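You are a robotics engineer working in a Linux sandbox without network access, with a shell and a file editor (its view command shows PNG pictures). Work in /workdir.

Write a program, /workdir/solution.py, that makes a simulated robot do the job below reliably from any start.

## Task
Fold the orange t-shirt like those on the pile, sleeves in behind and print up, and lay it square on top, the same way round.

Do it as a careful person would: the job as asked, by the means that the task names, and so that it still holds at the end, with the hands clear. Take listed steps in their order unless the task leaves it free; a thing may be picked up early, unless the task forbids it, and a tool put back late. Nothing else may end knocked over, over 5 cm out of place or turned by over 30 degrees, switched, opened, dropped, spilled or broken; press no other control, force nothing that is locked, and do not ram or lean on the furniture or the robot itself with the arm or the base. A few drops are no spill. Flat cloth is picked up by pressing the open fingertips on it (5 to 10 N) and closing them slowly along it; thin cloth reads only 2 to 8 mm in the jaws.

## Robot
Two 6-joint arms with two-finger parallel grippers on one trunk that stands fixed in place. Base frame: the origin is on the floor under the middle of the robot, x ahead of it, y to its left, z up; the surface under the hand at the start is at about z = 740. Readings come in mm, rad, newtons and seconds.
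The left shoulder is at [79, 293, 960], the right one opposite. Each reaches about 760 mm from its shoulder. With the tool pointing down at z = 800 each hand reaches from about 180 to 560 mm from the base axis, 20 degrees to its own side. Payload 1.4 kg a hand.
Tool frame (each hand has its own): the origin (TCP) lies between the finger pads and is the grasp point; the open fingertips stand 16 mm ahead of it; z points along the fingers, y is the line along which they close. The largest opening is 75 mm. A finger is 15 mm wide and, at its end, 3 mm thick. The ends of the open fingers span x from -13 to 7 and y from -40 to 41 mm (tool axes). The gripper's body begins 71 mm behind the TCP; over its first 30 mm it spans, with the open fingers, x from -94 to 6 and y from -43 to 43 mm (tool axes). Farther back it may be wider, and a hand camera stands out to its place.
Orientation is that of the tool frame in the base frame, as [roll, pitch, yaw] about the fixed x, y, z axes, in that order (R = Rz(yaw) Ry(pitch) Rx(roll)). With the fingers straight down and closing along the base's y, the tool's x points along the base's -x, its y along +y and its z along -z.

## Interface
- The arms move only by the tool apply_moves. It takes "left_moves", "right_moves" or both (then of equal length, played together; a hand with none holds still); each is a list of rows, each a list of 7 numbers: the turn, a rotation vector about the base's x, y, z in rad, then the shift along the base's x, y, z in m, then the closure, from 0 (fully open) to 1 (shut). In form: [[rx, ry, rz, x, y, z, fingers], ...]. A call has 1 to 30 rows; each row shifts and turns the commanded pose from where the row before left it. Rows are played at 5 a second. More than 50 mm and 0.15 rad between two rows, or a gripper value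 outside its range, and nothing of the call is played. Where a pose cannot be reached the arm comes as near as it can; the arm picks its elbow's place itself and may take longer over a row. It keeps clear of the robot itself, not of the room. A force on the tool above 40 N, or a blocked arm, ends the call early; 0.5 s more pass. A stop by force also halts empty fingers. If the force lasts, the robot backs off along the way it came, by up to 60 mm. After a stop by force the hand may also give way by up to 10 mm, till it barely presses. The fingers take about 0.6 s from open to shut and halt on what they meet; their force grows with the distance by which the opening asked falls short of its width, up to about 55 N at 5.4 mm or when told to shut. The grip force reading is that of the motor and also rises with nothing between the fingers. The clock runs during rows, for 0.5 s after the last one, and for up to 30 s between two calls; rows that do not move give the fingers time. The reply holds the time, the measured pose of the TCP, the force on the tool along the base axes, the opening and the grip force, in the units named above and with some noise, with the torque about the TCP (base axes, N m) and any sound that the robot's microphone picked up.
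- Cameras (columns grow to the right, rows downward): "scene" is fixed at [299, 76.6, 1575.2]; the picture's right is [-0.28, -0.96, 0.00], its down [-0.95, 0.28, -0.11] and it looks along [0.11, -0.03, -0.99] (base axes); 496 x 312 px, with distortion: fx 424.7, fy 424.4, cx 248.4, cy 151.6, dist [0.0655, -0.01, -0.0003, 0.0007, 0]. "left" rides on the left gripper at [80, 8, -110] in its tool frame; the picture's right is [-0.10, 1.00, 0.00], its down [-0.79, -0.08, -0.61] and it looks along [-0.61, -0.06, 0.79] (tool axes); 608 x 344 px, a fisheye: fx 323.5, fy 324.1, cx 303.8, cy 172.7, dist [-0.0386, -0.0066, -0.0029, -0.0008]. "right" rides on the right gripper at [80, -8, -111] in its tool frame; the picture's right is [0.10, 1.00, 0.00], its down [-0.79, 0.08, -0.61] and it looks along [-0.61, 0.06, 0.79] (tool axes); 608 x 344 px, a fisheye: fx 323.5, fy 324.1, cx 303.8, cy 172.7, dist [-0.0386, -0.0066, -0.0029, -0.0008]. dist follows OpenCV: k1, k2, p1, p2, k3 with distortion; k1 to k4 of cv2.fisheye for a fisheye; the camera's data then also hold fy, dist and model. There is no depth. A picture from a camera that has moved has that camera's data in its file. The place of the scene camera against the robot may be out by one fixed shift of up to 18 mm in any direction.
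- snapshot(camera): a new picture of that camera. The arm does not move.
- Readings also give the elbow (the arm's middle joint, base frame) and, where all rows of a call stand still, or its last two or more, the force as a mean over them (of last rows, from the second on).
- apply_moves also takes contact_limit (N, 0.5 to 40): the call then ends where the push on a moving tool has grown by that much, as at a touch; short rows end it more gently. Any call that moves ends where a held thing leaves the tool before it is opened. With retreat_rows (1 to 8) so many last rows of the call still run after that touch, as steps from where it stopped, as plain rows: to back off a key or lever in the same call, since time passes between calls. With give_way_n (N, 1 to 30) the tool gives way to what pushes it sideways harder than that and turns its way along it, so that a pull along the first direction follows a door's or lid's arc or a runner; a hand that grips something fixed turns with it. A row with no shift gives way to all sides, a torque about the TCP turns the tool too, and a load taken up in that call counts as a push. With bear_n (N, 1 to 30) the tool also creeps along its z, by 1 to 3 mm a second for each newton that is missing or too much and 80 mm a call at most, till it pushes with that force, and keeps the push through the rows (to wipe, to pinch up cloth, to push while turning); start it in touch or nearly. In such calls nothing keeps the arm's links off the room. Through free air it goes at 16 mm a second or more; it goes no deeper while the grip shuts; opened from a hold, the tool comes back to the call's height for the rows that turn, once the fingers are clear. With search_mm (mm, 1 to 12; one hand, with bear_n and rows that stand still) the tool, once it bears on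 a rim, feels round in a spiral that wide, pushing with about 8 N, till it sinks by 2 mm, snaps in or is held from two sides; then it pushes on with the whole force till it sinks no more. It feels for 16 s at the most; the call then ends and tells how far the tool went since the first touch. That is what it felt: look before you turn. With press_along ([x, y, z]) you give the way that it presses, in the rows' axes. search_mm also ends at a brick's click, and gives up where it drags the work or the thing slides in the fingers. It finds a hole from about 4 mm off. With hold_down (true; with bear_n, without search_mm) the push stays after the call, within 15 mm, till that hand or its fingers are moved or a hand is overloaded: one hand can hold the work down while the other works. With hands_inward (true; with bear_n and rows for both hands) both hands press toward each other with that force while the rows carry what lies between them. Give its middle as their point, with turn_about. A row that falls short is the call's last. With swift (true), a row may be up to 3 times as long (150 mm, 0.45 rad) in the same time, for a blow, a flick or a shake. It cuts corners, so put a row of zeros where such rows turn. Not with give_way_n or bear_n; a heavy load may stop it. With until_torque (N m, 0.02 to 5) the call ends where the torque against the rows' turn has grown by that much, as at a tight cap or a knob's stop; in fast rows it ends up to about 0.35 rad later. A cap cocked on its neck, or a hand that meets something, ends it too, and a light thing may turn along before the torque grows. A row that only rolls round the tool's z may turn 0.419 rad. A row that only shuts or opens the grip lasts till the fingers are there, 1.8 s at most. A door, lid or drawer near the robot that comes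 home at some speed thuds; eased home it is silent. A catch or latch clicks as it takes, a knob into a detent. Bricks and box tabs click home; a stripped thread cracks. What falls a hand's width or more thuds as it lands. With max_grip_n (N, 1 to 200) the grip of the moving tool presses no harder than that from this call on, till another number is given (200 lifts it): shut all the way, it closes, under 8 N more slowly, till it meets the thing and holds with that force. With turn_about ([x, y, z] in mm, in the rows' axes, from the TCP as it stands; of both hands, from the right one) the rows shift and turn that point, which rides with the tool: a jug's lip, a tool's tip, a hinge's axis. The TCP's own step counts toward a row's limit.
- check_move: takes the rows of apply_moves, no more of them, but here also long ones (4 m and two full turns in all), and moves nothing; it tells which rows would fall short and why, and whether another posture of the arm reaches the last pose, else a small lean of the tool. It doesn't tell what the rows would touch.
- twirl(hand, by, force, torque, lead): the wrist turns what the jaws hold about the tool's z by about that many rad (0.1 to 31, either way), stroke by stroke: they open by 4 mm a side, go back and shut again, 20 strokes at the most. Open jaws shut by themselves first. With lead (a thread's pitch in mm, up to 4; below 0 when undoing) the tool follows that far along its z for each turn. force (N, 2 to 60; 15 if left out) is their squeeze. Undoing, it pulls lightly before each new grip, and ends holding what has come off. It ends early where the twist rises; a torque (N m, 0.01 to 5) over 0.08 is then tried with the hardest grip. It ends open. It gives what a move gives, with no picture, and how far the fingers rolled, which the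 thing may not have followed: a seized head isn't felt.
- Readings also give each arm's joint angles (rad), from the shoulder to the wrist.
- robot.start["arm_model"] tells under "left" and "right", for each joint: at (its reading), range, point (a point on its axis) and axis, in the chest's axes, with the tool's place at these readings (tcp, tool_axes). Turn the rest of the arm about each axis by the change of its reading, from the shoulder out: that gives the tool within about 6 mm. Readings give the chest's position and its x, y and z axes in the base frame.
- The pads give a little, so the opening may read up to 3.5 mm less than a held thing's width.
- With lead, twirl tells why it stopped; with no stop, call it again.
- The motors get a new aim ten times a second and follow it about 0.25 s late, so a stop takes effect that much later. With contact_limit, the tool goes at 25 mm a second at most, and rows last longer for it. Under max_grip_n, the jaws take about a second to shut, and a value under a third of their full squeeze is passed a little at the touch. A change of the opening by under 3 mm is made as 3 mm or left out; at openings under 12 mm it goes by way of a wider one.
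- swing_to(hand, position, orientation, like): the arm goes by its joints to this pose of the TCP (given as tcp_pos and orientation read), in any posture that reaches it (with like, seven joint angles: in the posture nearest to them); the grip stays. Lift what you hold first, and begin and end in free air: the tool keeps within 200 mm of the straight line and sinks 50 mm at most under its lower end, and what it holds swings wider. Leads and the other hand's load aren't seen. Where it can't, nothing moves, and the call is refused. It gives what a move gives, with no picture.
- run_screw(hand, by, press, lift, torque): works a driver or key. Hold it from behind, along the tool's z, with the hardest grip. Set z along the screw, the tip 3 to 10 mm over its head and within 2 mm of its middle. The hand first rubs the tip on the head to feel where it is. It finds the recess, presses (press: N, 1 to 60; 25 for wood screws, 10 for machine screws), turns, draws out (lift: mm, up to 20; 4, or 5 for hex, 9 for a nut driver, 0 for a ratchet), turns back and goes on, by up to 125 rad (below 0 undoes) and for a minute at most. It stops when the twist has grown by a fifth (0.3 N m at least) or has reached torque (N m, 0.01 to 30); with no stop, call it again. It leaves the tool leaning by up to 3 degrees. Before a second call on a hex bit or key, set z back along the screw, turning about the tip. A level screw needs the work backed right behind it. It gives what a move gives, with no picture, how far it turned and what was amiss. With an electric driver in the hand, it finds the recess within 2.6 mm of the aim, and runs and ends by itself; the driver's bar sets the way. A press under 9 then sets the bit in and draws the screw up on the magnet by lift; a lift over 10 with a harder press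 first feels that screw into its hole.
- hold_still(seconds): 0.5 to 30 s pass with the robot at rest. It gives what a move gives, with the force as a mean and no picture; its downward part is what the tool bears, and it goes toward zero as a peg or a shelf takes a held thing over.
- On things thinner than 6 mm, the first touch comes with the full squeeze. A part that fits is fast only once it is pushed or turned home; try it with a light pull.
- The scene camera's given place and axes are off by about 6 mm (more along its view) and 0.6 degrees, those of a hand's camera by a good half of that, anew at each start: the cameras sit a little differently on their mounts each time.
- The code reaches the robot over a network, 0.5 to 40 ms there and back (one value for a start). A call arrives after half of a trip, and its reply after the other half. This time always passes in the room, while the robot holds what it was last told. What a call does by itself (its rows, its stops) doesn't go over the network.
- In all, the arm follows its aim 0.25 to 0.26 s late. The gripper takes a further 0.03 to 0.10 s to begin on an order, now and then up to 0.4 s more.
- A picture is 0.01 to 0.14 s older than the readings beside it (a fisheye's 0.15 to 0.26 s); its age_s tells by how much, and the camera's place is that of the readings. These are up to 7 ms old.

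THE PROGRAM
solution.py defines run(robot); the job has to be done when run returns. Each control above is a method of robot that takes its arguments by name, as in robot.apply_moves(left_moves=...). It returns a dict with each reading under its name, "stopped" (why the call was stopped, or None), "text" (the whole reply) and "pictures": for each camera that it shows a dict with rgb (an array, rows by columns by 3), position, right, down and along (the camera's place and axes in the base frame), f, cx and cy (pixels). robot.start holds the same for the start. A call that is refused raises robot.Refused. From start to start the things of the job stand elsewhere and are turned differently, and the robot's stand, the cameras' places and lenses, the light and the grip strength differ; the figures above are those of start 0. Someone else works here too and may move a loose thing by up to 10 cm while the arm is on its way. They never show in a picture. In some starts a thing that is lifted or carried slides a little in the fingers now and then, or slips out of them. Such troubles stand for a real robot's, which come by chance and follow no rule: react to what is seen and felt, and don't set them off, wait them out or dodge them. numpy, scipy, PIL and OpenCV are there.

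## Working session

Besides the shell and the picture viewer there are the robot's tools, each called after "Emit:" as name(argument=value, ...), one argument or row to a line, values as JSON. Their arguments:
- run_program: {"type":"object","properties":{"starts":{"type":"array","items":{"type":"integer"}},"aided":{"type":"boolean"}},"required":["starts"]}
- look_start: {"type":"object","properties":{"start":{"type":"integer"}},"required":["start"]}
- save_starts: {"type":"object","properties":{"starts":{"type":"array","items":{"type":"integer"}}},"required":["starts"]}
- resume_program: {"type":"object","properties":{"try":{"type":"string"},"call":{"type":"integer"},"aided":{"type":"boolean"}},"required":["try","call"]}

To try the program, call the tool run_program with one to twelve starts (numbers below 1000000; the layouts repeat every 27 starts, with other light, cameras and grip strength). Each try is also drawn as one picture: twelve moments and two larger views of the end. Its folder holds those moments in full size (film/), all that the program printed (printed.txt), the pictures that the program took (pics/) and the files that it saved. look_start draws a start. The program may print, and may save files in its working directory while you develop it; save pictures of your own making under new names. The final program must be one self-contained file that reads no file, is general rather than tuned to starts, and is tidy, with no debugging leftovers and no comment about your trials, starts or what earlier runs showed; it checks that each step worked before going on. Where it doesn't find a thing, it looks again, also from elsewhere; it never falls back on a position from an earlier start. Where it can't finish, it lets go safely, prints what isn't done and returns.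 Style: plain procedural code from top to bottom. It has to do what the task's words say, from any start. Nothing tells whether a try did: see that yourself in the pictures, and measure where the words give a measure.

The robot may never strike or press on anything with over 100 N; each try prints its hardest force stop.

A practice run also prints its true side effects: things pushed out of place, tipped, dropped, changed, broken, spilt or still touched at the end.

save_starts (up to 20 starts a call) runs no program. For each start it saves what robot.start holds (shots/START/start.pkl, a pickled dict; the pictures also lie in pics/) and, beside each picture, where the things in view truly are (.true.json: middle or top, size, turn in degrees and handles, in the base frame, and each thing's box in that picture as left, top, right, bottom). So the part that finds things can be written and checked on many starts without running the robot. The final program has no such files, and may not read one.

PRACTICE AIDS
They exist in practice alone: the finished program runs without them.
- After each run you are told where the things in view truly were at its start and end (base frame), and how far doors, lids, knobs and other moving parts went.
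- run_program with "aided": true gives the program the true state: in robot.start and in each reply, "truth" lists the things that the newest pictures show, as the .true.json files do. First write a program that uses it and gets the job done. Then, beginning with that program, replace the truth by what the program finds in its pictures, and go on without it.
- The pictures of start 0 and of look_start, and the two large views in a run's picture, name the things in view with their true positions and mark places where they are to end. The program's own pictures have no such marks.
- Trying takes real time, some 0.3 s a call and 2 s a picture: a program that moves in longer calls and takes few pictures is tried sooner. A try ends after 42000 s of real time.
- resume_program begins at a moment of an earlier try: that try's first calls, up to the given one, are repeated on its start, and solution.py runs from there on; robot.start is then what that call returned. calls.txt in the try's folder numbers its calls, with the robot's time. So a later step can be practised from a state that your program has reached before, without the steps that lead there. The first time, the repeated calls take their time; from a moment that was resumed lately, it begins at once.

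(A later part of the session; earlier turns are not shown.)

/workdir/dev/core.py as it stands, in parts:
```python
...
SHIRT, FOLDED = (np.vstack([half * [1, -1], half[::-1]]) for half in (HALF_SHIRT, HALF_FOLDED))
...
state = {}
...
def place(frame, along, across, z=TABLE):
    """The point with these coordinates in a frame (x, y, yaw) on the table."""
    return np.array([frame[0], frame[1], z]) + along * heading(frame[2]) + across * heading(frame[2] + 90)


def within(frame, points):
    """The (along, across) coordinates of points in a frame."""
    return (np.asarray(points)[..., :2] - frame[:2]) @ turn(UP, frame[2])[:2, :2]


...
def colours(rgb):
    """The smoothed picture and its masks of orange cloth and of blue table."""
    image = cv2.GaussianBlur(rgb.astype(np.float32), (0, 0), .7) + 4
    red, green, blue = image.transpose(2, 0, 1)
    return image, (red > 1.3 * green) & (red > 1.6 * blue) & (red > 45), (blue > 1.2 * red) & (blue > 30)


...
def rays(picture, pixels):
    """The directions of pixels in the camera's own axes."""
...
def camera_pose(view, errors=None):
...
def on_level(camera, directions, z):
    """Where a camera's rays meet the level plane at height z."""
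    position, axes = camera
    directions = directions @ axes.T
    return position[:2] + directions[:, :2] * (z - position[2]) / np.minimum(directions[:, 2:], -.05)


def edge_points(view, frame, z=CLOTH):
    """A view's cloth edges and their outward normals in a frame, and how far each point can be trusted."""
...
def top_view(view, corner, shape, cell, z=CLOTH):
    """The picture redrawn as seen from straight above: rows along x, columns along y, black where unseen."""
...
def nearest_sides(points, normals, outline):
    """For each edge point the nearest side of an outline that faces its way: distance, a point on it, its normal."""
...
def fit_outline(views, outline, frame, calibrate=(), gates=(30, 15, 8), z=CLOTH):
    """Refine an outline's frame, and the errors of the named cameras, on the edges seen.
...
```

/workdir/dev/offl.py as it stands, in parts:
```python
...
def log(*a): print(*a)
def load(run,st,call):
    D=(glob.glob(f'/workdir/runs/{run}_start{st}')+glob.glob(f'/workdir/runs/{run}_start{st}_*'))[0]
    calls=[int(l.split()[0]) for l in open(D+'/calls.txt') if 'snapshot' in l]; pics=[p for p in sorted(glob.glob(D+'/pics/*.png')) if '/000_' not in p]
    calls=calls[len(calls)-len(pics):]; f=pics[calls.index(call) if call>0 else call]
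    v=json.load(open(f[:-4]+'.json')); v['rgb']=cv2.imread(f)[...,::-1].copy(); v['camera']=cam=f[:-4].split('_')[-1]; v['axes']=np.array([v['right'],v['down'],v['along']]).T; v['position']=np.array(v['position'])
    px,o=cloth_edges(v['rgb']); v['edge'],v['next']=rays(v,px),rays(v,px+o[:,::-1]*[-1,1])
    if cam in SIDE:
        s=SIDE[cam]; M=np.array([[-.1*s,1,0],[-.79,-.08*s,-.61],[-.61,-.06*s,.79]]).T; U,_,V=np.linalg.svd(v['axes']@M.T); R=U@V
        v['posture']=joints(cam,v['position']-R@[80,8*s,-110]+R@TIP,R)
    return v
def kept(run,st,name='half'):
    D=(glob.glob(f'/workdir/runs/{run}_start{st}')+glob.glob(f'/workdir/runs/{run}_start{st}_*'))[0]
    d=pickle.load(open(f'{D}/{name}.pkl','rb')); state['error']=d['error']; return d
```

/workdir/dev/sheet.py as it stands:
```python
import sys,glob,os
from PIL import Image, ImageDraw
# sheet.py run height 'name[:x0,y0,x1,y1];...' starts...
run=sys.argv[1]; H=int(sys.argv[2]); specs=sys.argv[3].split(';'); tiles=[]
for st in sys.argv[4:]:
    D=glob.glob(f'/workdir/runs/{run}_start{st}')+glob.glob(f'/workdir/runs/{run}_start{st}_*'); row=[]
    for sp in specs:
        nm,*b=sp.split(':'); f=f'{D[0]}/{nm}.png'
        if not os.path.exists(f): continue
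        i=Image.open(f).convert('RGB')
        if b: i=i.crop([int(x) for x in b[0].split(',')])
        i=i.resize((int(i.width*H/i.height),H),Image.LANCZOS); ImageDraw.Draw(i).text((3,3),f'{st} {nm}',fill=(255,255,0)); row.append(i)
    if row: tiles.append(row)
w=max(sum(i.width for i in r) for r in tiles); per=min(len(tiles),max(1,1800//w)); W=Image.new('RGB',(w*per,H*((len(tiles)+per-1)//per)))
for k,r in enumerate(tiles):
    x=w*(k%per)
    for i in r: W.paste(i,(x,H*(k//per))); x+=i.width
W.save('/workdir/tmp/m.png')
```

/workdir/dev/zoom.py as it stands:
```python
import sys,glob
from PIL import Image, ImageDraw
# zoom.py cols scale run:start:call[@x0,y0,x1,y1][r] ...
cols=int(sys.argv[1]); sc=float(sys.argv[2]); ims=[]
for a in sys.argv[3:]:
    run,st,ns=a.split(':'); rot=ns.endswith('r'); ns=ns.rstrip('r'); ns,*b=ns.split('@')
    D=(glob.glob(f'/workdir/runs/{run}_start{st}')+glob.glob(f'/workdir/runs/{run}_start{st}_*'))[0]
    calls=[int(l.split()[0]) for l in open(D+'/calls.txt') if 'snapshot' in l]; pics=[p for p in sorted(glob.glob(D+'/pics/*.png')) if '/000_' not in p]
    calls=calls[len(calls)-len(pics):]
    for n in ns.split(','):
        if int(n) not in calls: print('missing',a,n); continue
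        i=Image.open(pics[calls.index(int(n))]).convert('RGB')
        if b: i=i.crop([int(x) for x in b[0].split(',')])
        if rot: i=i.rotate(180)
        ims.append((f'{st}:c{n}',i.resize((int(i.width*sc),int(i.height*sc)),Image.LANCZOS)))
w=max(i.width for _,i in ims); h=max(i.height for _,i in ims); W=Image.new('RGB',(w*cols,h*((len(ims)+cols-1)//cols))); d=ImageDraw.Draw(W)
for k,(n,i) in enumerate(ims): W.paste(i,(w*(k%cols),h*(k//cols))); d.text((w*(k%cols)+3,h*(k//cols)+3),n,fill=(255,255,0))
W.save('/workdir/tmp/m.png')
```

View /workdir/tmp/m.png

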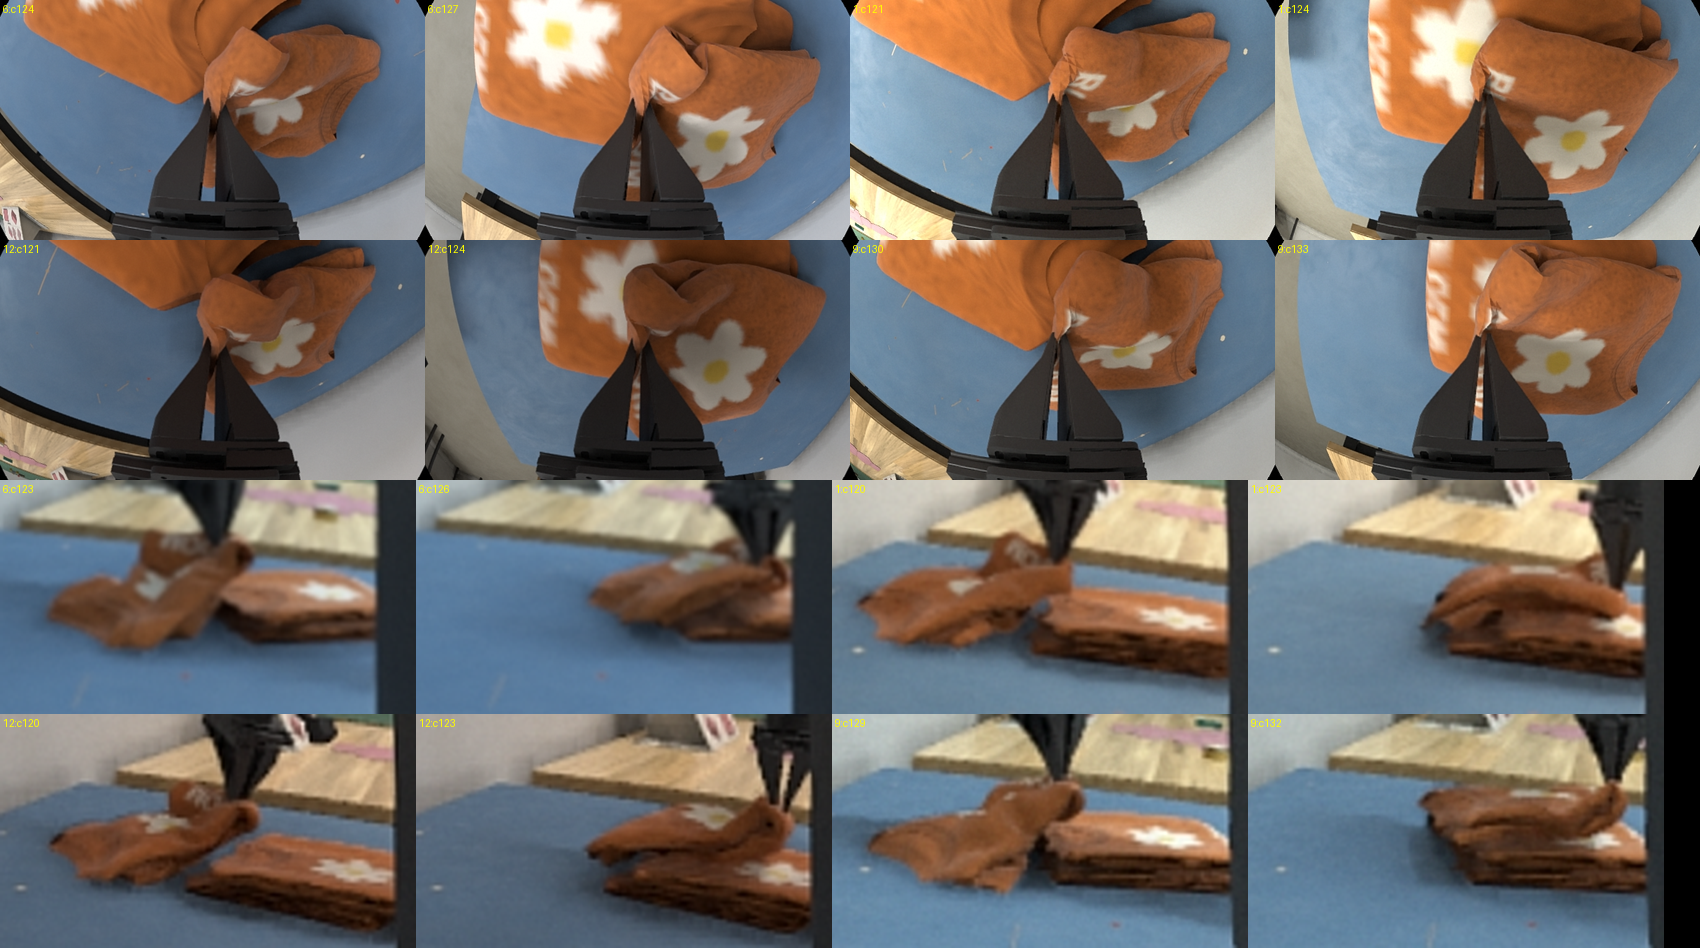

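```bash
cd /workdir/dev; for s in 0 3 8 9 12 1 4 10 13 6 7 11; do L=../runs/011_start$s/log.txt; echo "== $s held: $(grep held $L | awk '{printf "%s%s/%s ", substr($2,1,1),$3,$4}') | $(grep 'before sweep' $L | head -1 | sed 's/.*\[//;s/\].*//' | tr -s ' ') -> $(grep refit $L | cut -c6-62 | tr -s ' ')"; grep "^profile" $L | sed 's/.*width/   width/' | tr '\n' ' '; grep "^hem" $L | sed 's/array//g;s/[({]//g' | awk '{$2=sprintf("%.0f",$2); print}' | sed 's/\.[0-9]\{3,\}//g'; done; python sheet.py 011 230 'step1:150,30,620,600;step2:150,30,620,600;packet:0,0,400,400' 0 3 8 9 12 1 4 10 13 6 7 11
```

```text
== 0 held: r11/1.8 l12/2.0 l25/3.2 r25/3.0 r17/3.2  | 305.2, -29.7, 4.8 ->  [300.3 -21.4 4.5] [305.3 -29.8 4.8] 0.99180327868852
   width [183.2 180.9 178.9 179.4 180.  187.8] hem 1 'left': [19.5, 68. ]), 'right': [ 10., -72.])} depth 14 pull 84
== 3 held: r12/2.2 l10/1.6 l25/2.7 r24/3.2 r22/3.6  | 243.3, -12.4, -8.  ->  [242. -9.1 -8.1] [242.5 -11.8 -8.3] 0.99315068493150
   width [179.3 179.5 177.4 178.5 182.5 182.5] hem -0 'left': [13.8, 64.6]), 'right': [ 12.5, -70.8])} depth 13 pull 11
== 8 held: r11/2.0 l7/1.6 l24/3.5 r27/4.3 r24/4.3  | 214. , 81.9, -9.3 ->  [212.7 84.4 -9. ] [213.4 82.4 -9.5] 0.99358974358974
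   width [174.5 175.9 177.9 175.5 180.1 177.1] hem -1 'left': [11.7, 60.9]), 'right': [ 8.9, -63.2])} depth 11 pull 0
== 9 held: r6/0.0 r9/2.0 l12/2.3 l24/2.7 r25/3.1 r20/3.5  | 262. , -66.6, 16.3 ->  [257. -61.8 16.6] [261.5 -66.4 16.2] 1.0
   width [181.7 180.1 181.3 181.1 184.2   nan] hem -3 'left': [ 6.7, 72.3]), 'right': [ 10.8, -66.8])} depth 11 pull 13
== 12 held: r13/2.3 l10/1.7 l25/2.6 r29/3.5 r26/5.2  | 275.2, 87.4, -12.3 ->  [274.2 89.7 -11.9] [274.9 87.7 -12.3] 0.96666666666666
   width [167.8 168.4 171.2 171.2 174.6 177. ] hem 2 'left': [14.1, 61.2]), 'right': [ 16. , -58.1])} depth 13 pull 45
== 1 held: r20/2.6 l16/1.9 l26/2.2 r25/2.9 r21/3.5  | 232.3, -20.1, 0.6 ->  [230.1 -16.5 0.7] [231.4 -19.7 0.3] 0.97540983606557
   width [179.5 178.8 178.4 177.  178.4   nan] hem 0 'left': [13.6, 66.9]), 'right': [ 12.5, -66.6])} depth 12 pull 9
== 4 held: r19/2.4 l13/2.2 l23/3.2 r27/4.2 r17/3.8  | 208.1, 69. , -1.9 ->  [207. 70.6 -1.9] [208.6 68.7 -1.7] 0.93243243243243
   width [184.6 183.8 180.2 178.6 179.3 179.4] hem -1 'left': [ 8.7, 70.8]), 'right': [ 11.3, -68.1])} depth 10 pull 0
== 10 held: r17/1.6 l18/2.1 l23/2.3 r25/4.2 r31/4.2  | 284.9, -56.7, 16.5 ->  [280.4 -52.8 16.3] [284.4 -56.7 16.5] 0.92258064516129
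   width [170.7 178.8 184.  185.2 189.8 182.5] hem -7 'left': [ 1.4, 71.9]), 'right': [ 8. , -54.5])} depth 11 pull 32
== 13 held: r9/1.8 l19/2.4 l25/5.0 r26/3.6 r22/7.8  |  212.2, -187. , 13.1 ->  [ 208.9 -183.3 13.8] [ 211.1 -186.9 13. ] 1.0
   width [165.4 168.1 167.7 167.3 168.2 169.9] hem -4 'left': [ 4.8, 57.3]), 'right': [ 8.8, -55. ])} depth 10 pull 0
== 6 held: r10/1.9 l11/1.9 l23/2.6 r27/3.6 r28/5.8  | 255.2, 2.4, 8.3 ->  [249.8 10.4 7.9] [254.2 2.7 8. ] 0.97777777777777
   width [172.5 174.9 175.8 173.6 175.6 173.2] hem 0 'left': [12.6, 61.8]), 'right': [ 14. , -65.9])} depth 13 pull 21
== 7 held: r12/1.8 l12/1.9 l25/4.2 r27/3.1 r32/5.0  | 296.1, 37.3, -6.4 ->  [293.3 43.3 -6.7] [295. 38. -6.7] 0.93846153846153
   width [181.4 180.5 179.7 179.9 184.5 180.7] hem -1 'left': [10.8, 70. ]), 'right': [ 15.6, -67.7])} depth 13 pull 69
== 11 held: r12/1.8 l6/1.8 l25/3.0 r23/4.6 r23/3.8  | 220.5, 169.2, -10.1 ->  [219.9 171.2 -10. ] [220.2 169.5 -10.3] 0.98734177215189
   width [183.5 181.2 182.6 179.  177.8 174.1] hem 0 'left': [12.6, 65.8]), 'right': [ 8.9, -68. ])} depth 10 pull 0
```

View /workdir/tmp/m.png

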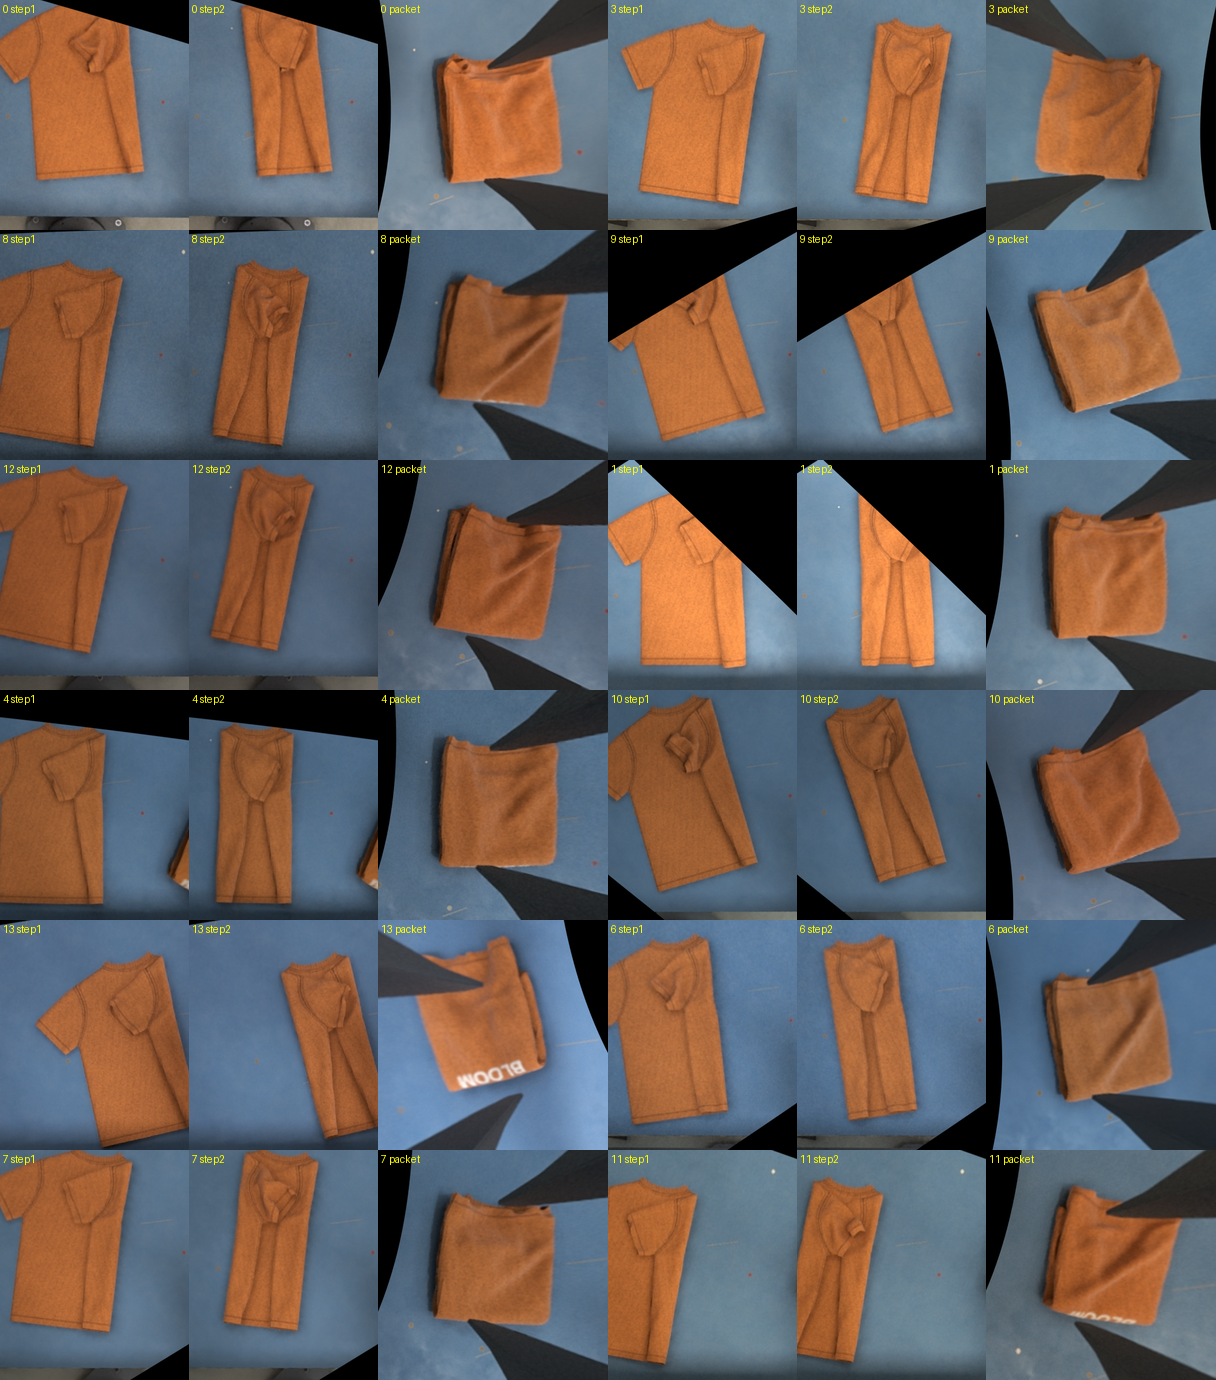

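```bash
cd /workdir/dev; cat > t_len.py <<'E'
exec(open('offl.py').read()); import ast,re
run=sys.argv[1]
for st in sys.argv[2:]:
    f=kept(run,st,'sides')['frame']; L=open(f'/workdir/runs/{run}_start{st}/log.txt').read().split('\n')
    T=[ast.literal_eval(l) for l in L if l.startswith("{'name")]; pull=float([l for l in L if l.startswith('hem')][0].split()[-1])
    w=lambda t,k,p=0:(within(f,np.array(t[k]))+[p,0]).round().astype(int)
    print(st,'strip neck',w(T[1],'neck'),'corners',sorted(w(T[1],'corners')[:,0].tolist()),'pull',round(pull),'| packet neck',w(T[2],'neck',pull),'corners',sorted(w(T[2],'corners',pull)[:,0].tolist()),'hem',w(T[2],'own_corners',pull)[:2].tolist(),'top',T[1]['top_z'],T[2]['top_z'])
E
python t_len.py 011 0 3 8 9 12 1 4 10 13 6 7 11; sed -n '/^hem/,/MEASURE/p' ../runs/011_start13/log.txt | grep "^ c\|!!" | cut -c1-150
```

```text
0 strip neck [428  10] corners [1, 2, 420, 423] pull 84 | packet neck [429   2] corners [218, 227, 422, 433] hem [[430, -38], [410, 59]] top 768.0 779.0
3 strip neck [436   7] corners [6, 7, 429, 429] pull 12 | packet neck [435   8] corners [221, 233, 425, 430] hem [[426, -16], [428, 38]] top 769.0 779.0
8 strip neck [440   5] corners [10, 13, 432, 433] pull 0 | packet neck [434   5] corners [232, 243, 425, 455] hem [[445, -62], [424, 63]] top 780.0 779.0
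9 strip neck [437   4] corners [9, 10, 430, 431] pull 14 | packet neck [439  -1] corners [236, 241, 445, 454] hem [[452, -52], [431, 74]] top 767.0 774.0
12 strip neck [428   9] corners [1, 3, 421, 421] pull 46 | packet neck [430  12] corners [217, 233, 421, 426] hem [[425, -51], [411, 63]] top 771.0 778.0
1 strip neck [426   5] corners [-3, -3, 419, 423] pull 9 | packet neck [430   3] corners [215, 227, 427, 427] hem [[425, -35], [407, 64]] top 765.0 778.0
4 strip neck [433   8] corners [4, 6, 426, 431] pull 0 | packet neck [426   8] corners [229, 237, 439, 446] hem [[437, -62], [428, 70]] top 768.0 775.0
10 strip neck [441   1] corners [11, 12, 434, 434] pull 33 | packet neck [441 -10] corners [239, 243, 438, 447] hem [[437, -68], [428, 63]] top 773.0 776.0
13 strip neck [436   4] corners [7, 7, 433, 434] pull 0 | packet neck [426   2] corners [250, 256, 483, 484] hem [[476, -44], [472, 80]] top 768.0 778.0
6 strip neck [425  11] corners [-5, -2, 417, 424] pull 22 | packet neck [428  11] corners [218, 233, 418, 428] hem [[427, -5], [423, 44]] top 765.0 779.0
7 strip neck [432   9] corners [5, 6, 424, 425] pull 69 | packet neck [436  13] corners [226, 237, 429, 434] hem [[439, 0], [432, 79]] top 783.0 775.0
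11 strip neck [437   9] corners [9, 11, 435, 435] pull 0 | packet neck [431  13] corners [248, 249, 455, 462] hem [[442, -51], [454, 63]] top 771.0 782.0
 c78 fold_half t=86/705 |l [541 -49 850] e=[ 0 -4  8] re=2 tilt=26 op=4.8 |r [ 569 -157  847] e=[-1 -3  5] re=2 tilt=24 op=3.6
 c79 fold_half t=88/754 |l [569 -41 789] e=[ 3 -2  4] re=1 tilt=27 op=4.8 |r [ 595 -147  785] e=[1 0 0] re=0 tilt=27 op=3.6
 c82 fold_half t=89/797 |l [604 -21 781] e=[ 2  8 -4] re=3 tilt=32 op=28.0 |r [ 633 -139  788] e=[ 3 -1  3] re=1 tilt=33 op=28.4
 c84 fold_half t=90/821 |l [598 -26 835] e=[  0   5 -20] re=1 tilt=33 op=28.0 |r [ 628 -140  838] e=[  2  -1 -17] re=1 tilt=34 op=28.4
 c85 park t=93/841 |l [285 436 943] e=[ 5 -4 13] re=1 tilt=1 op=75.0 |r [ 284 -438  938] e=[4 2 8] re=1 tilt=1 op=75.0
 c86 look_at t=97/847 |r [ 521 -241  956] e=[-5 -4  3] re=2 tilt=10 op=75.0
 c89 park t=103/858 |r [ 282 -439  926] e=[ 2  1 -4] re=2 tilt=0 op=75.0
```

```bash
cd /workdir/dev; sed -n '/FOLD half/,/^hem/p' ../runs/011_start13/log.txt | grep -v profile | cut -c1-150 | tail -14; grep -n "fold_half" ../runs/011_start1/log.txt | cut -c1-22 | tr '\n' ' '; python zoom.py 4 .72 011:13:71,72,74,75,80,81,83 011:1:74,75,80,81,83
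```

```text
 c65 scoop t=76/476 |l [ 198 -105  830] e=[-1  6  2] re=1 tilt=25 op=44.0 |r [ 238 -267  830] e=[ 1 -3  2] re=1 tilt=23 op=44.8
 c66 scoop t=76/477 |l [ 202 -116  797] e=[ 3 -5  4] re=1 tilt=25 op=44.0 |r [ 238 -263  793] e=[2 1 0] re=0 tilt=24 op=44.8
 c67 scoop t=77/479 |l [ 199 -111  776] e=[ 0  0 -1] re=0 tilt=25 op=44.0 |r [ 236 -263  777] e=[0 1 0] re=0 tilt=25 op=44.8
   offset left 8.512474401894412
   offset left -0.29702969397241863
   offset right 4.041529271699962
   offset right -1.7697442919504436
 c70 scoop t=78/491 |l [ 192 -116  753] e=[ 2 -3  1] re=1 tilt=25 op=44.0 |r [ 233 -263  752] e=[1 0 0] re=0 tilt=25 op=44.8
 c71 scoop t=80/524 |l [ 192 -119  749] e=[ 0 -3 -4] re=1 tilt=26 op=44.0 |r [ 231 -260  748] e=[-2  3 -4] re=1 tilt=26 op=44.8
 c74 scoop t=81/568 |l [ 202 -132  749] e=[-9 -2  0] re=2 tilt=27 op=5.0 |r [ 234 -240  749] e=[-8  2  1] re=2 tilt=28 op=3.6
   held left 25 5.0
   held right 26 3.6
 c77 fold_half t=82/592 |l [ 201 -126  752] e=[ -1   7 -23] re=2 tilt=26 op=5.0 |r [ 238 -241  763] e=[  4  -1 -12] re=2 tilt=27 op=3.6
hem -3.778580874206581 {'left': array([ 4.8, 57.3]), 'right': array([  8.8, -55. ])} depth 10.581664947925992 pull 0
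61: c77 fold_half t=77 63: c78 fold_half t=81 64: c79 fold_half t=82 65: c82 fold_half t=84 66: c84 fold_half t=85 missing 011:13:71,72,74,75,80,81,83 71
missing 011:13:71,72,74,75,80,81,83 74
missing 011:1:74,75,80,81,83 74
```

View /workdir/tmp/m.png

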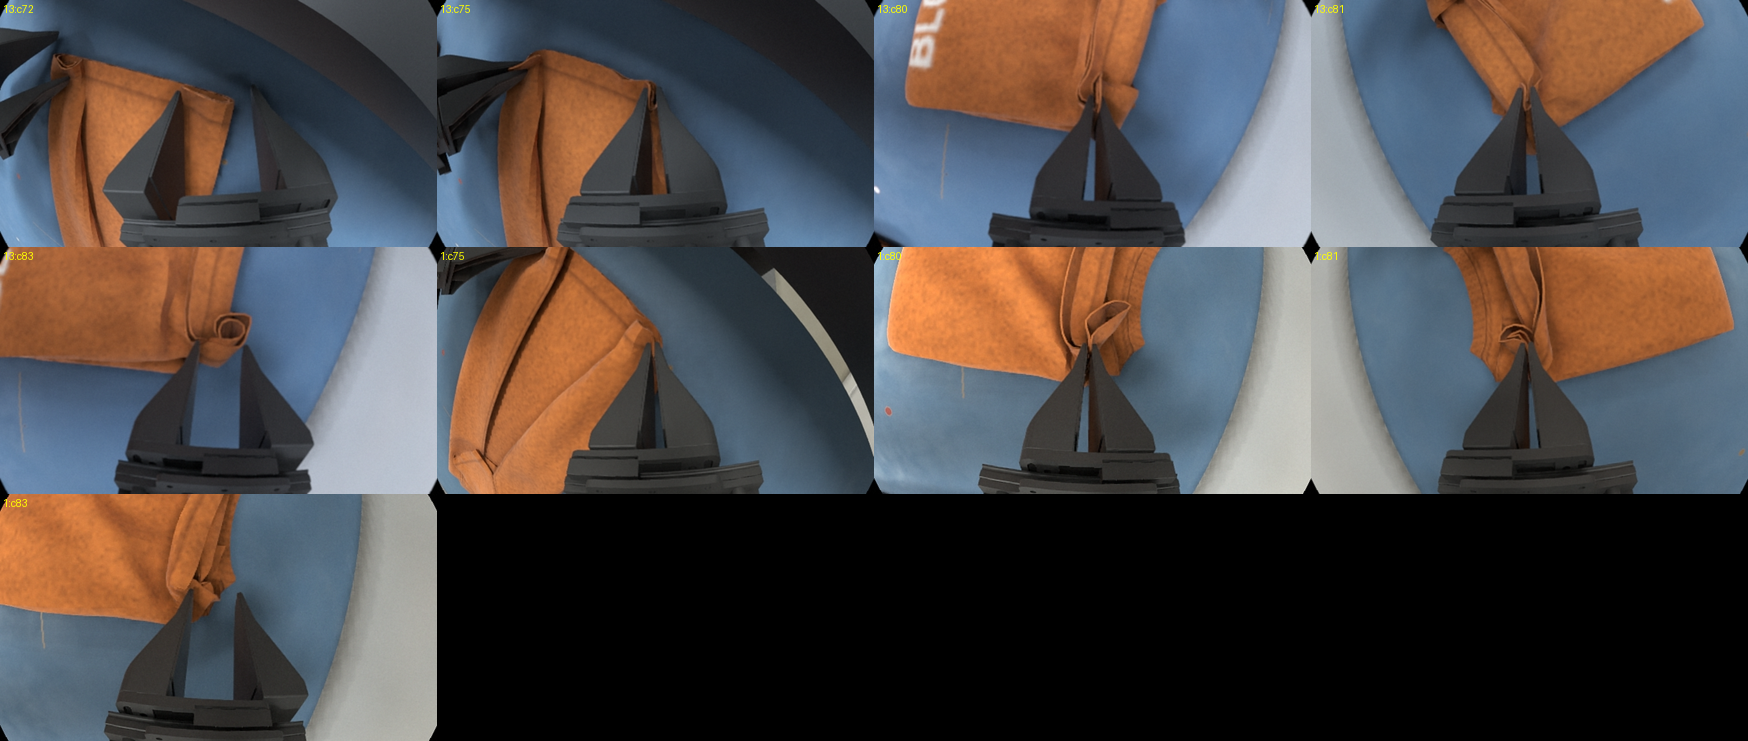

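```bash
cd /workdir/dev; cat > t_x.py <<'E'
exec(open('offl.py').read())
ims=[]
for st,calls in ((13,(80,81,83,88)),(1,(80,81,83,88))):
    f=kept('011',st,'sides')['frame']
    for c in calls:
        v=load('011',st,c); m=place(f,330,0)[:2]; t=top_view(v,m-220,(440,440),1,770); t=cv2.warpAffine(t,cv2.getRotationMatrix2D((220,220),-f[2],1),(440,440))
        for u in (200,250,300,350,400,450): cv2.line(t,(60,220+u-330),(75,220+u-330),(0,255,0),1)
        ims.append(t[40:400,50:390][::-1,::-1])
cv2.imwrite('/workdir/tmp/m.png',np.vstack([np.hstack(ims[:4]),np.hstack(ims[4:])])[...,::-1])
E
python t_x.py
```

```text
(no output)
```

View /workdir/tmp/m.png

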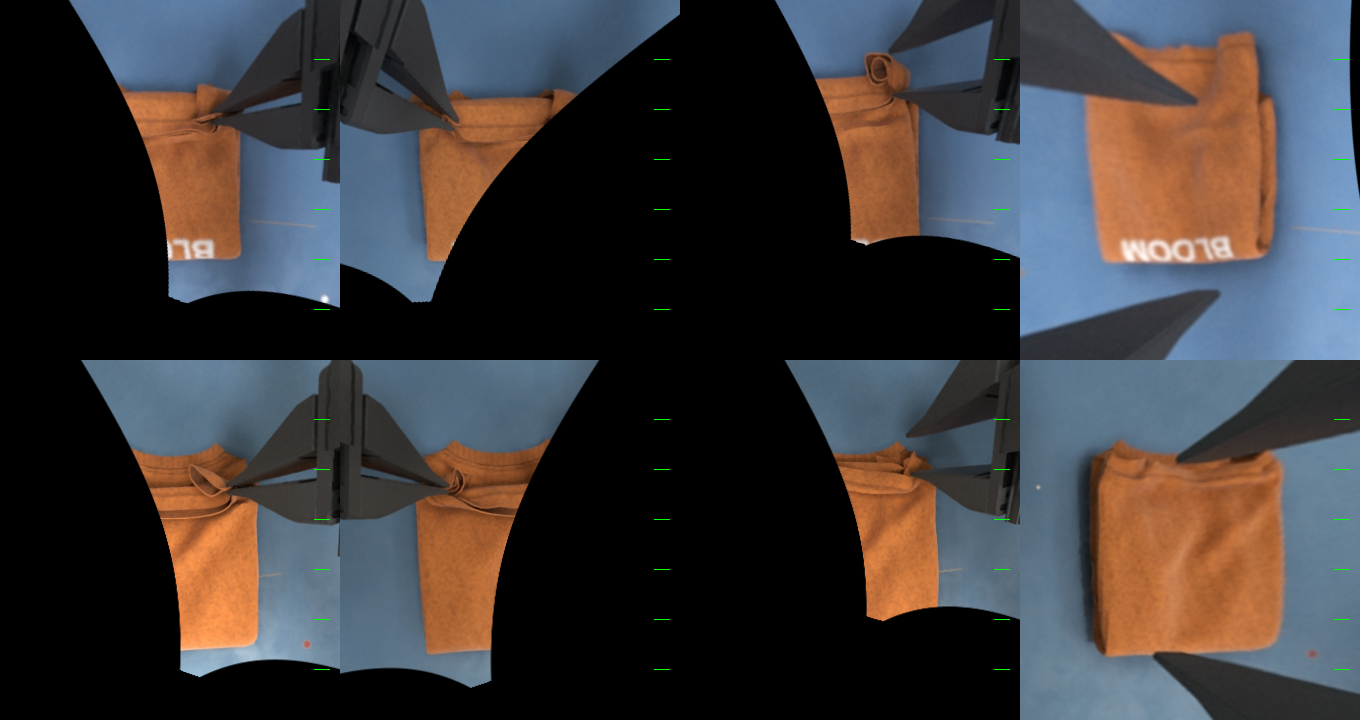

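```bash
cd /workdir/dev; cat > t_fl.py <<'E'
exec(open('offl.py').read()); import ast
def yellow(v,z):
    im,c,t=colours(v['rgb']); r,g,b=im.transpose(2,0,1); m=(g>1.45*b)&(g>.72*r)&(g>70)
    white=ndimage.binary_dilation(~c&~t&~m&(g>90),iterations=3); lab,n=ndimage.label(m); out=[]
    for k in range(1,n+1):
        q=lab==k; rim=ndimage.binary_dilation(q,iterations=2)&~q
        if q.sum()>40 and white[rim].mean()>.8: out.append(np.argwhere(q).mean(0)[::-1])
    return rays(v,np.array(out))
def tri(a,b,ra,rb):
    (p,A),(q,B)=camera_pose(a),camera_pose(b); d,e=A@ra,B@rb; s=np.linalg.lstsq(np.c_[d,-e],q-p,rcond=None)[0]; return (p+s[0]*d+q+s[1]*e)/2
ims=[]
for st in (0,1,3,4,6,7,8,9,10,11,12,13):
    d=kept('011',st); p=d['pile']; a,b,c=load('011',st,-6),load('011',st,-2),load('011',st,-1)
    def best(v,z):
        r=yellow(v,z); P=within(p,on_level(camera_pose(v),r,z)); k=np.argmin(np.linalg.norm(P-[100,-5],axis=1)); return r[k],P[k]
    try:
        F=tri(b,c,best(b,810)[0],best(c,810)[0]); L=open(f'/workdir/runs/011_start{st}/log.txt').read().split('\n'); T=[ast.literal_eval(l) for l in L if l.startswith("{'name")][-1]
        print(st,'held view',best(a,810)[1].round(),'final flower',within(p,F).round(),round(F[2]),'neck',within(p,np.array(T['neck'])).round(),'mid',within(p,np.array(T['corners'])).mean(0).round())
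    except Exception as e: print(st,e)
    m=place(p,115,0)[:2]; t=top_view(a,m-200,(400,400),1,805); t=cv2.warpAffine(t,cv2.getRotationMatrix2D((200,200),-p[2],1),(400,400)); cv2.rectangle(t,(105,85),(294,314),(0,255,0),1); ims.append(t[40:360,50:350][::-1,::-1])
cv2.imwrite('/workdir/tmp/m.png',np.vstack([np.hstack(ims[:6]),np.hstack(ims[6:])])[...,::-1])
E
python t_fl.py
```

```text
0 held view [ 85. -16.] final flower [ 88. -17.] 805 neck [209. -24.] mid [106. -14.]
1 held view [ 85. -18.] final flower [ 93. -24.] 801 neck [200. -22.] mid [101. -16.]
3 held view [93.  2.] final flower [97.  5.] 803 neck [215.  -6.] mid [115.  -3.]
4 held view [73. 14.] final flower [82. 12.] 799 neck [202.  46.] mid [103.  14.]
6 held view [ 86. -17.] final flower [ 82. -24.] 797 neck [201.  -6.] mid [102. -10.]
7 held view [88.  3.] final flower [88.  7.] 804 neck [205.  16.] mid [108.   1.]
8 held view [74. -0.] final flower [75. -2.] 810 neck [203.  -8.] mid [112. -16.]
9 held view [ 81. -22.] final flower [ 85. -24.] 803 neck [211. -18.] mid [113.  -9.]
10 held view [95. -5.] final flower [107.  -8.] 801 neck [223.  16.] mid [125.  -0.]
11 held view [79. -3.] final flower [87. -4.] 806 neck [211.   6.] mid [125.   3.]
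12 held view [ 88. -12.] final flower [89. -7.] 812 neck [195.  10.] mid [103.  -2.]
13 held view [61. -1.] final flower [65. -4.] 800 neck [191. -19.] mid [125. -10.]
```

View /workdir/tmp/m.png

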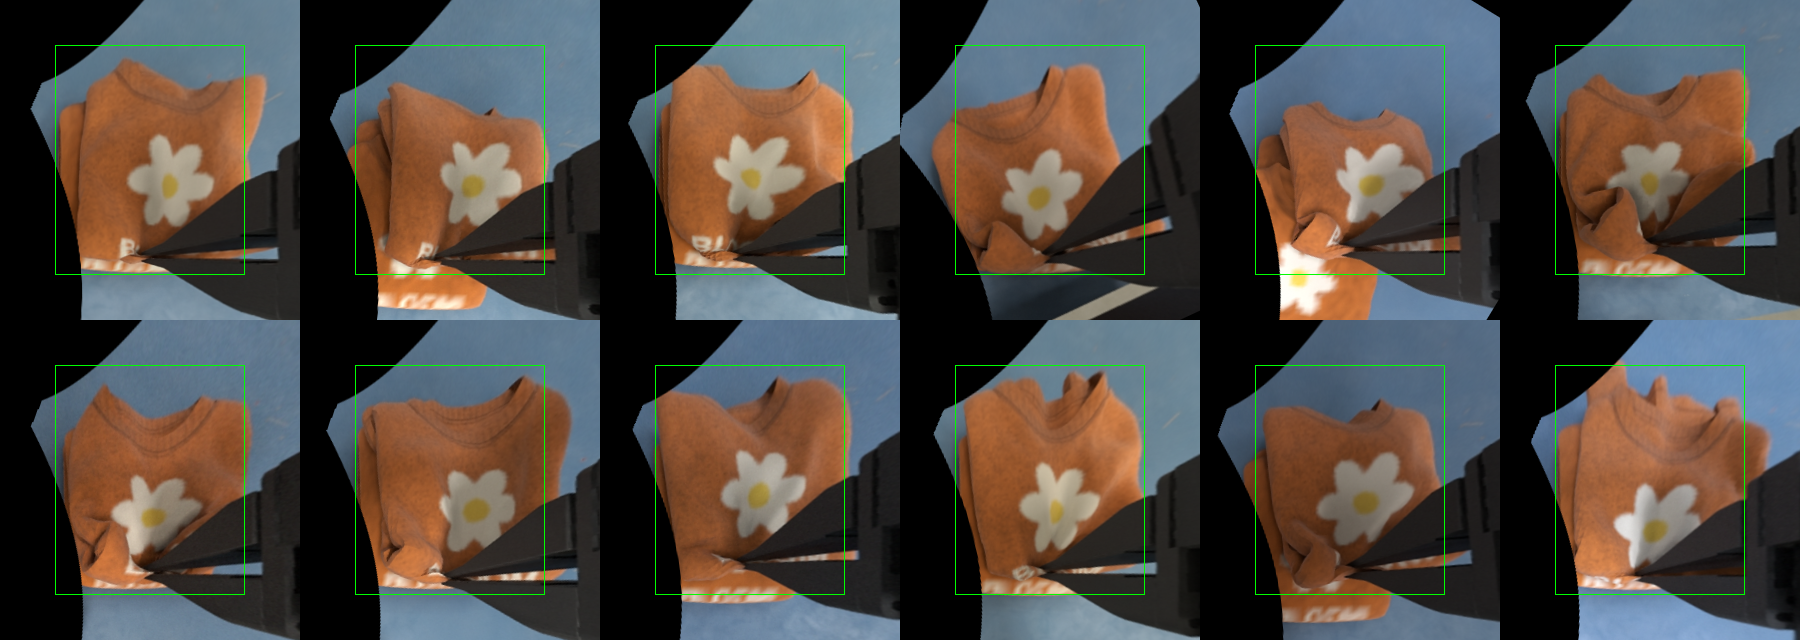

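```bash
cd /workdir/dev; ls ../runs/011_start9/film | tr '\n' ' '; python - <<'E'
import glob
from PIL import Image
ims=[]
for st in (0,9,3,11,4,7):
    i=Image.open(sorted(glob.glob(f'/workdir/runs/011_start{st}/pics/*.png'))[-1]).convert('RGB').crop((150,0,450,250)).rotate(180).resize((540,450),Image.LANCZOS); ims.append(i)
W=Image.new('RGB',(1620,900))
for k,i in enumerate(ims): W.paste(i,(540*(k%3),450*(k//3)))
W.save('/workdir/tmp/m.png'); print(Image.open('/workdir/runs/011_start9/film.png').size)
E
```

```text
00_0s.png 01_15s.png 02_35s.png 03_44s.png 04_56s.png 05_68s.png 06_77s.png 07_93s.png 08_107s.png 09_121s.png 10_140s.png 11_153s.png (1280, 1000)
```

View /workdir/tmp/m.png

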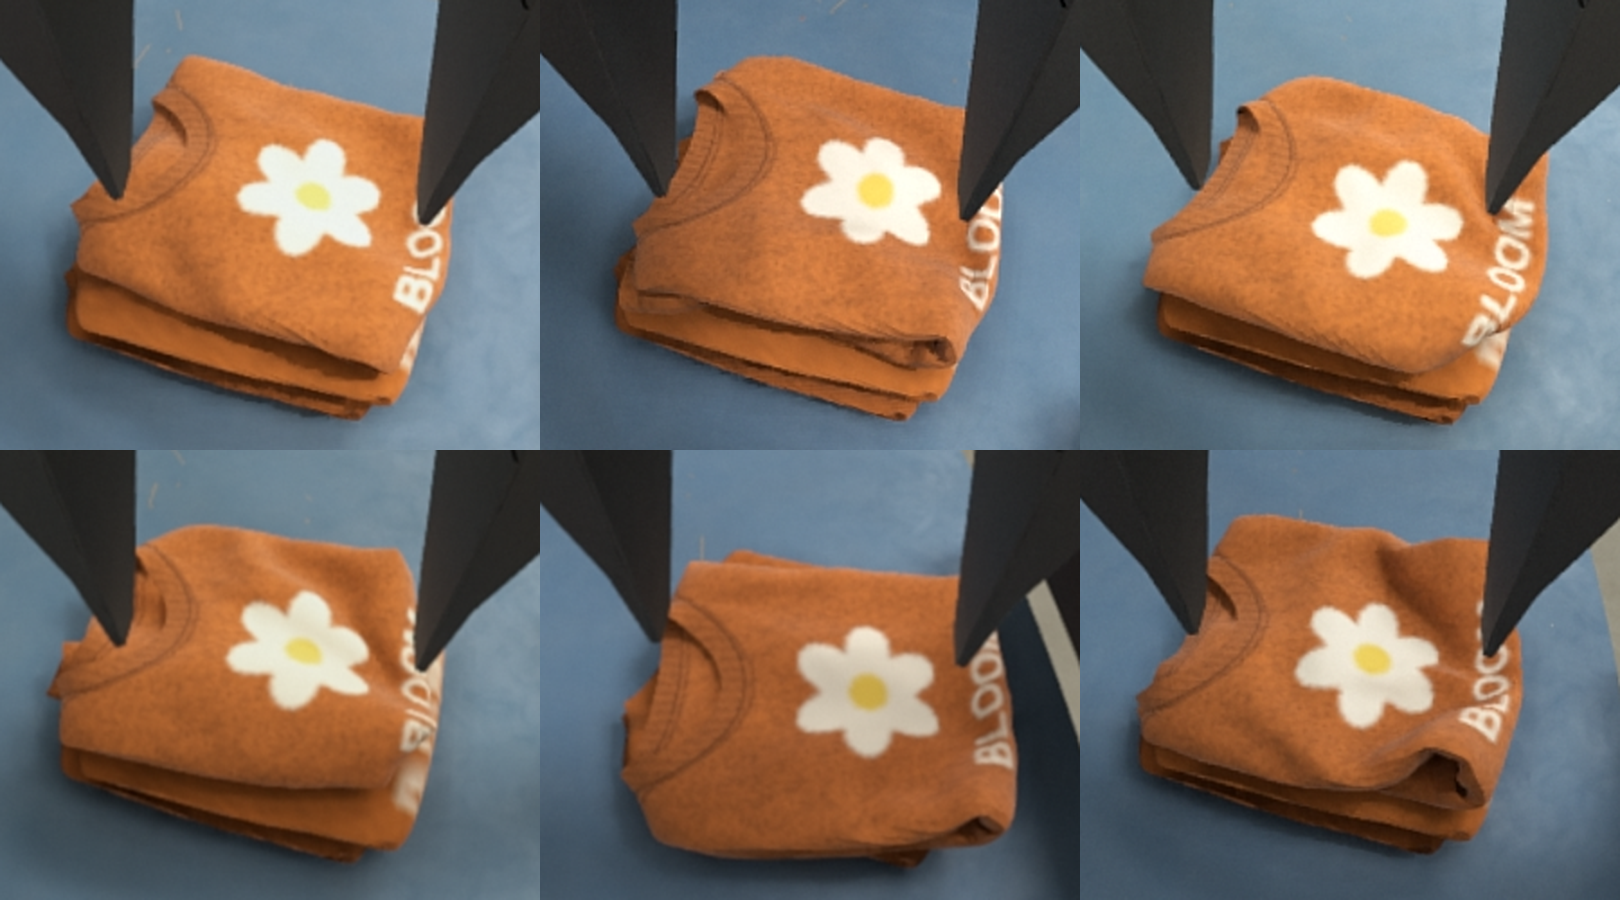

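```bash
cd /workdir/dev; cat > t_sc.py <<'E'
exec(open('offl.py').read()); import re
for st in (0,6,7,9,10):
    kept('011',st,'sides'); L=open(f'/workdir/runs/011_start{st}/log.txt').read(); f=np.array([float(x) for x in re.search(r'survey \[(.*?)\]',L).group(1).split()])
    calls=[int(l.split()[0]) for l in open(f'/workdir/runs/011_start{st}/calls.txt') if 'snapshot' in l]
    vs=[load('011',st,c) for c in calls[:20]]; sc=[v for v in vs if v['camera']=='scene']
    print(st,f,'scene0 fit',fit_outline(sc[:1],SHIRT,f,gates=(25,12,8))[0],'scene2',fit_outline(sc[2:3],SHIRT,f,gates=(25,12,8))[0],state['error']['scene'])
    for name,v in (('scene',sc[:1]),('hands',vs[3:11])):
        p,n,t=map(np.concatenate,zip(*(edge_points(x,f) for x in v))); g,a,fc=nearest_sides(p,n,SHIRT); d=((p-a)*fc).sum(1); ok=(g<15)&(t>0)
        print('   ',name,[ (k,round(float(np.median(d[m])),1)) for k in range(16) for m in [ok&(a==SHIRT[k]).all(1)] if m.sum()>3])
E
python t_sc.py
```

```text
0 [300.3 -21.4   4.5] scene0 fit [300.3 -21.3   4.5] scene2 [305.3 -29.8   4.8] [ -3.2   2.8 -14.2  -0.1   0.   -0.1]
    scene [(0, -0.7), (1, -2.4), (2, 1.2), (10, -1.3), (11, 1.4), (12, 2.0), (13, -2.6), (14, -0.6), (15, 0.1)]
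    hands [(0, -0.4), (1, -2.2), (2, 1.2), (3, 0.9), (4, -0.8), (5, -2.4), (6, 1.2), (7, -0.6), (8, -0.6), (9, -2.4), (10, -0.7), (11, 1.1), (12, 1.4), (13, -2.5), (14, -0.6), (15, 0.9)]
6 [249.8  10.4   7.9] scene0 fit [249.8  10.    8.1] scene2 [254.2   2.7   8.1] [ 9.1  3.6 -9.6 -0.3  0.3  0.4]
    scene [(0, -0.8), (1, -4.1), (2, 0.8), (3, 3.5), (4, 0.8), (6, -0.9), (7, -2.2), (8, -2.6), (10, -0.2), (11, 1.9), (12, 2.8), (13, -2.3), (14, -1.3), (15, 0.1)]
    hands [(0, -0.3), (1, -2.3), (2, 1.8), (3, 1.1), (4, -1.5), (5, -5.0), (6, -1.3), (7, -1.8), (8, -2.2), (9, -0.8), (10, -0.4), (11, 0.7), (12, 0.9), (13, -2.8), (14, -0.4), (15, 0.6)]
7 [293.3  43.3  -6.7] scene0 fit [293.2  43.   -6.6] scene2 [295.   38.   -6.7] [-2.1 -2.  -9.6  0.1 -0.   0.1]
    scene [(0, -0.5), (1, -3.3), (2, 1.2), (3, 2.5), (4, -0.1), (6, -2.0), (7, -2.7), (10, -0.4), (11, 2.1), (12, 3.4), (13, -2.5), (14, -0.8), (15, -0.1)]
    hands [(0, -0.3), (1, -2.2), (2, 1.4), (3, 0.9), (4, -0.4), (5, -2.6), (6, -0.1), (7, -0.7), (8, -1.6), (9, -2.1), (10, -0.9), (11, 1.3), (12, 0.9), (13, -3.1), (14, -0.4), (15, 0.5)]Traceback (most recent call last):
  File "/workdir/dev/t_sc.py", line 6, in <module>
    print(st,f,'scene0 fit',fit_outline(sc[:1],SHIRT,f,gates=(25,12,8))[0],'scene2',fit_outline(sc[2:3],SHIRT,f,gates=(25,12,8))[0],state['error']['scene'])
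                                                                                    ~~~~~~~~~~~^^^^^^^^^^^^^^^^^^^^^^^^^^^^^^^^^
  File "<string>", line 332, in fit_outline
ValueError: need at least one array to concatenate
```

```bash
cd /workdir/dev; for s in 0 6; do grep "^{'name" ../runs/011_start$s/log.txt | head -2 | sed "s/.*own_corners//;s/'lies_open.*'neck'/neck/"; done; sed -n '/FOLD right/,/refit/p' ../runs/011_start0/log.txt | grep "^ c" | cut -c1-90
```

```text
': [[308.0, -93.0, 747.0], [289.0, 137.0, 742.0], [622.0, 252.0, 742.0], [630.0, 50.0, 760.0]], neck: [732.0, 9.0, 742.0]}
': [[310.0, -91.0, 747.0], [309.0, 31.0, 746.0], [657.0, -53.0, 762.0], [635.0, 35.0, 752.0]], neck: [731.0, 16.0, 742.0]}
': [[252.0, -2.0, 748.0], [226.0, 168.0, 742.0], [553.0, 302.0, 742.0], [569.0, 114.0, 765.0]], neck: [674.0, 65.0, 742.0]}
': [[253.0, -1.0, 748.0], [243.0, 54.0, 747.0], [597.0, 4.0, 758.0], [592.0, 75.0, 759.0]], neck: [674.0, 73.0, 742.0]}
 c22 scoop t=26/51 |r [ 645 -252  834] e=[ 2 -2  9] re=1 tilt=30 op=44.5
 c23 scoop t=27/52 |r [ 645 -249  790] e=[2 0 0] re=0 tilt=27 op=44.5
 c24 scoop t=28/53 |r [ 647 -248  783] e=[4 1 9] re=1 tilt=27 op=44.5
 c26 scoop t=29/60 |r [ 641 -250  746] e=[-2  2 -6] re=1 tilt=26 op=44.5
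 c27 scoop t=30/87 |r [ 641 -251  740] e=[-1 -1 -5] re=0 tilt=26 op=44.5
 c29 scoop t=32/126 |r [ 650 -233  741] e=[12 -4  1] re=3 tilt=28 op=1.8
 c31 fold_sleeve t=33/152 |r [ 645 -233  742] e=[ -5   0 -25] re=1 tilt=27 op=1.5
 c32 fold_sleeve t=35/210 |r [623  32 802] e=[-7  4  9] re=2 tilt=45 op=1.5
 c33 fold_sleeve t=36/226 |r [624  53 760] e=[-4 -3 -3] re=1 tilt=47 op=1.5
 c36 fold_sleeve t=38/254 |r [630  93 769] e=[5 3 6] re=1 tilt=55 op=28.0
 c38 fold_sleeve t=39/256 |r [622  90 813] e=[ -3  -1 -20] re=1 tilt=54 op=28.0
 c39 park t=43/262 |r [ 281 -436  940] e=[ 1  4 10] re=2 tilt=1 op=74.5
```

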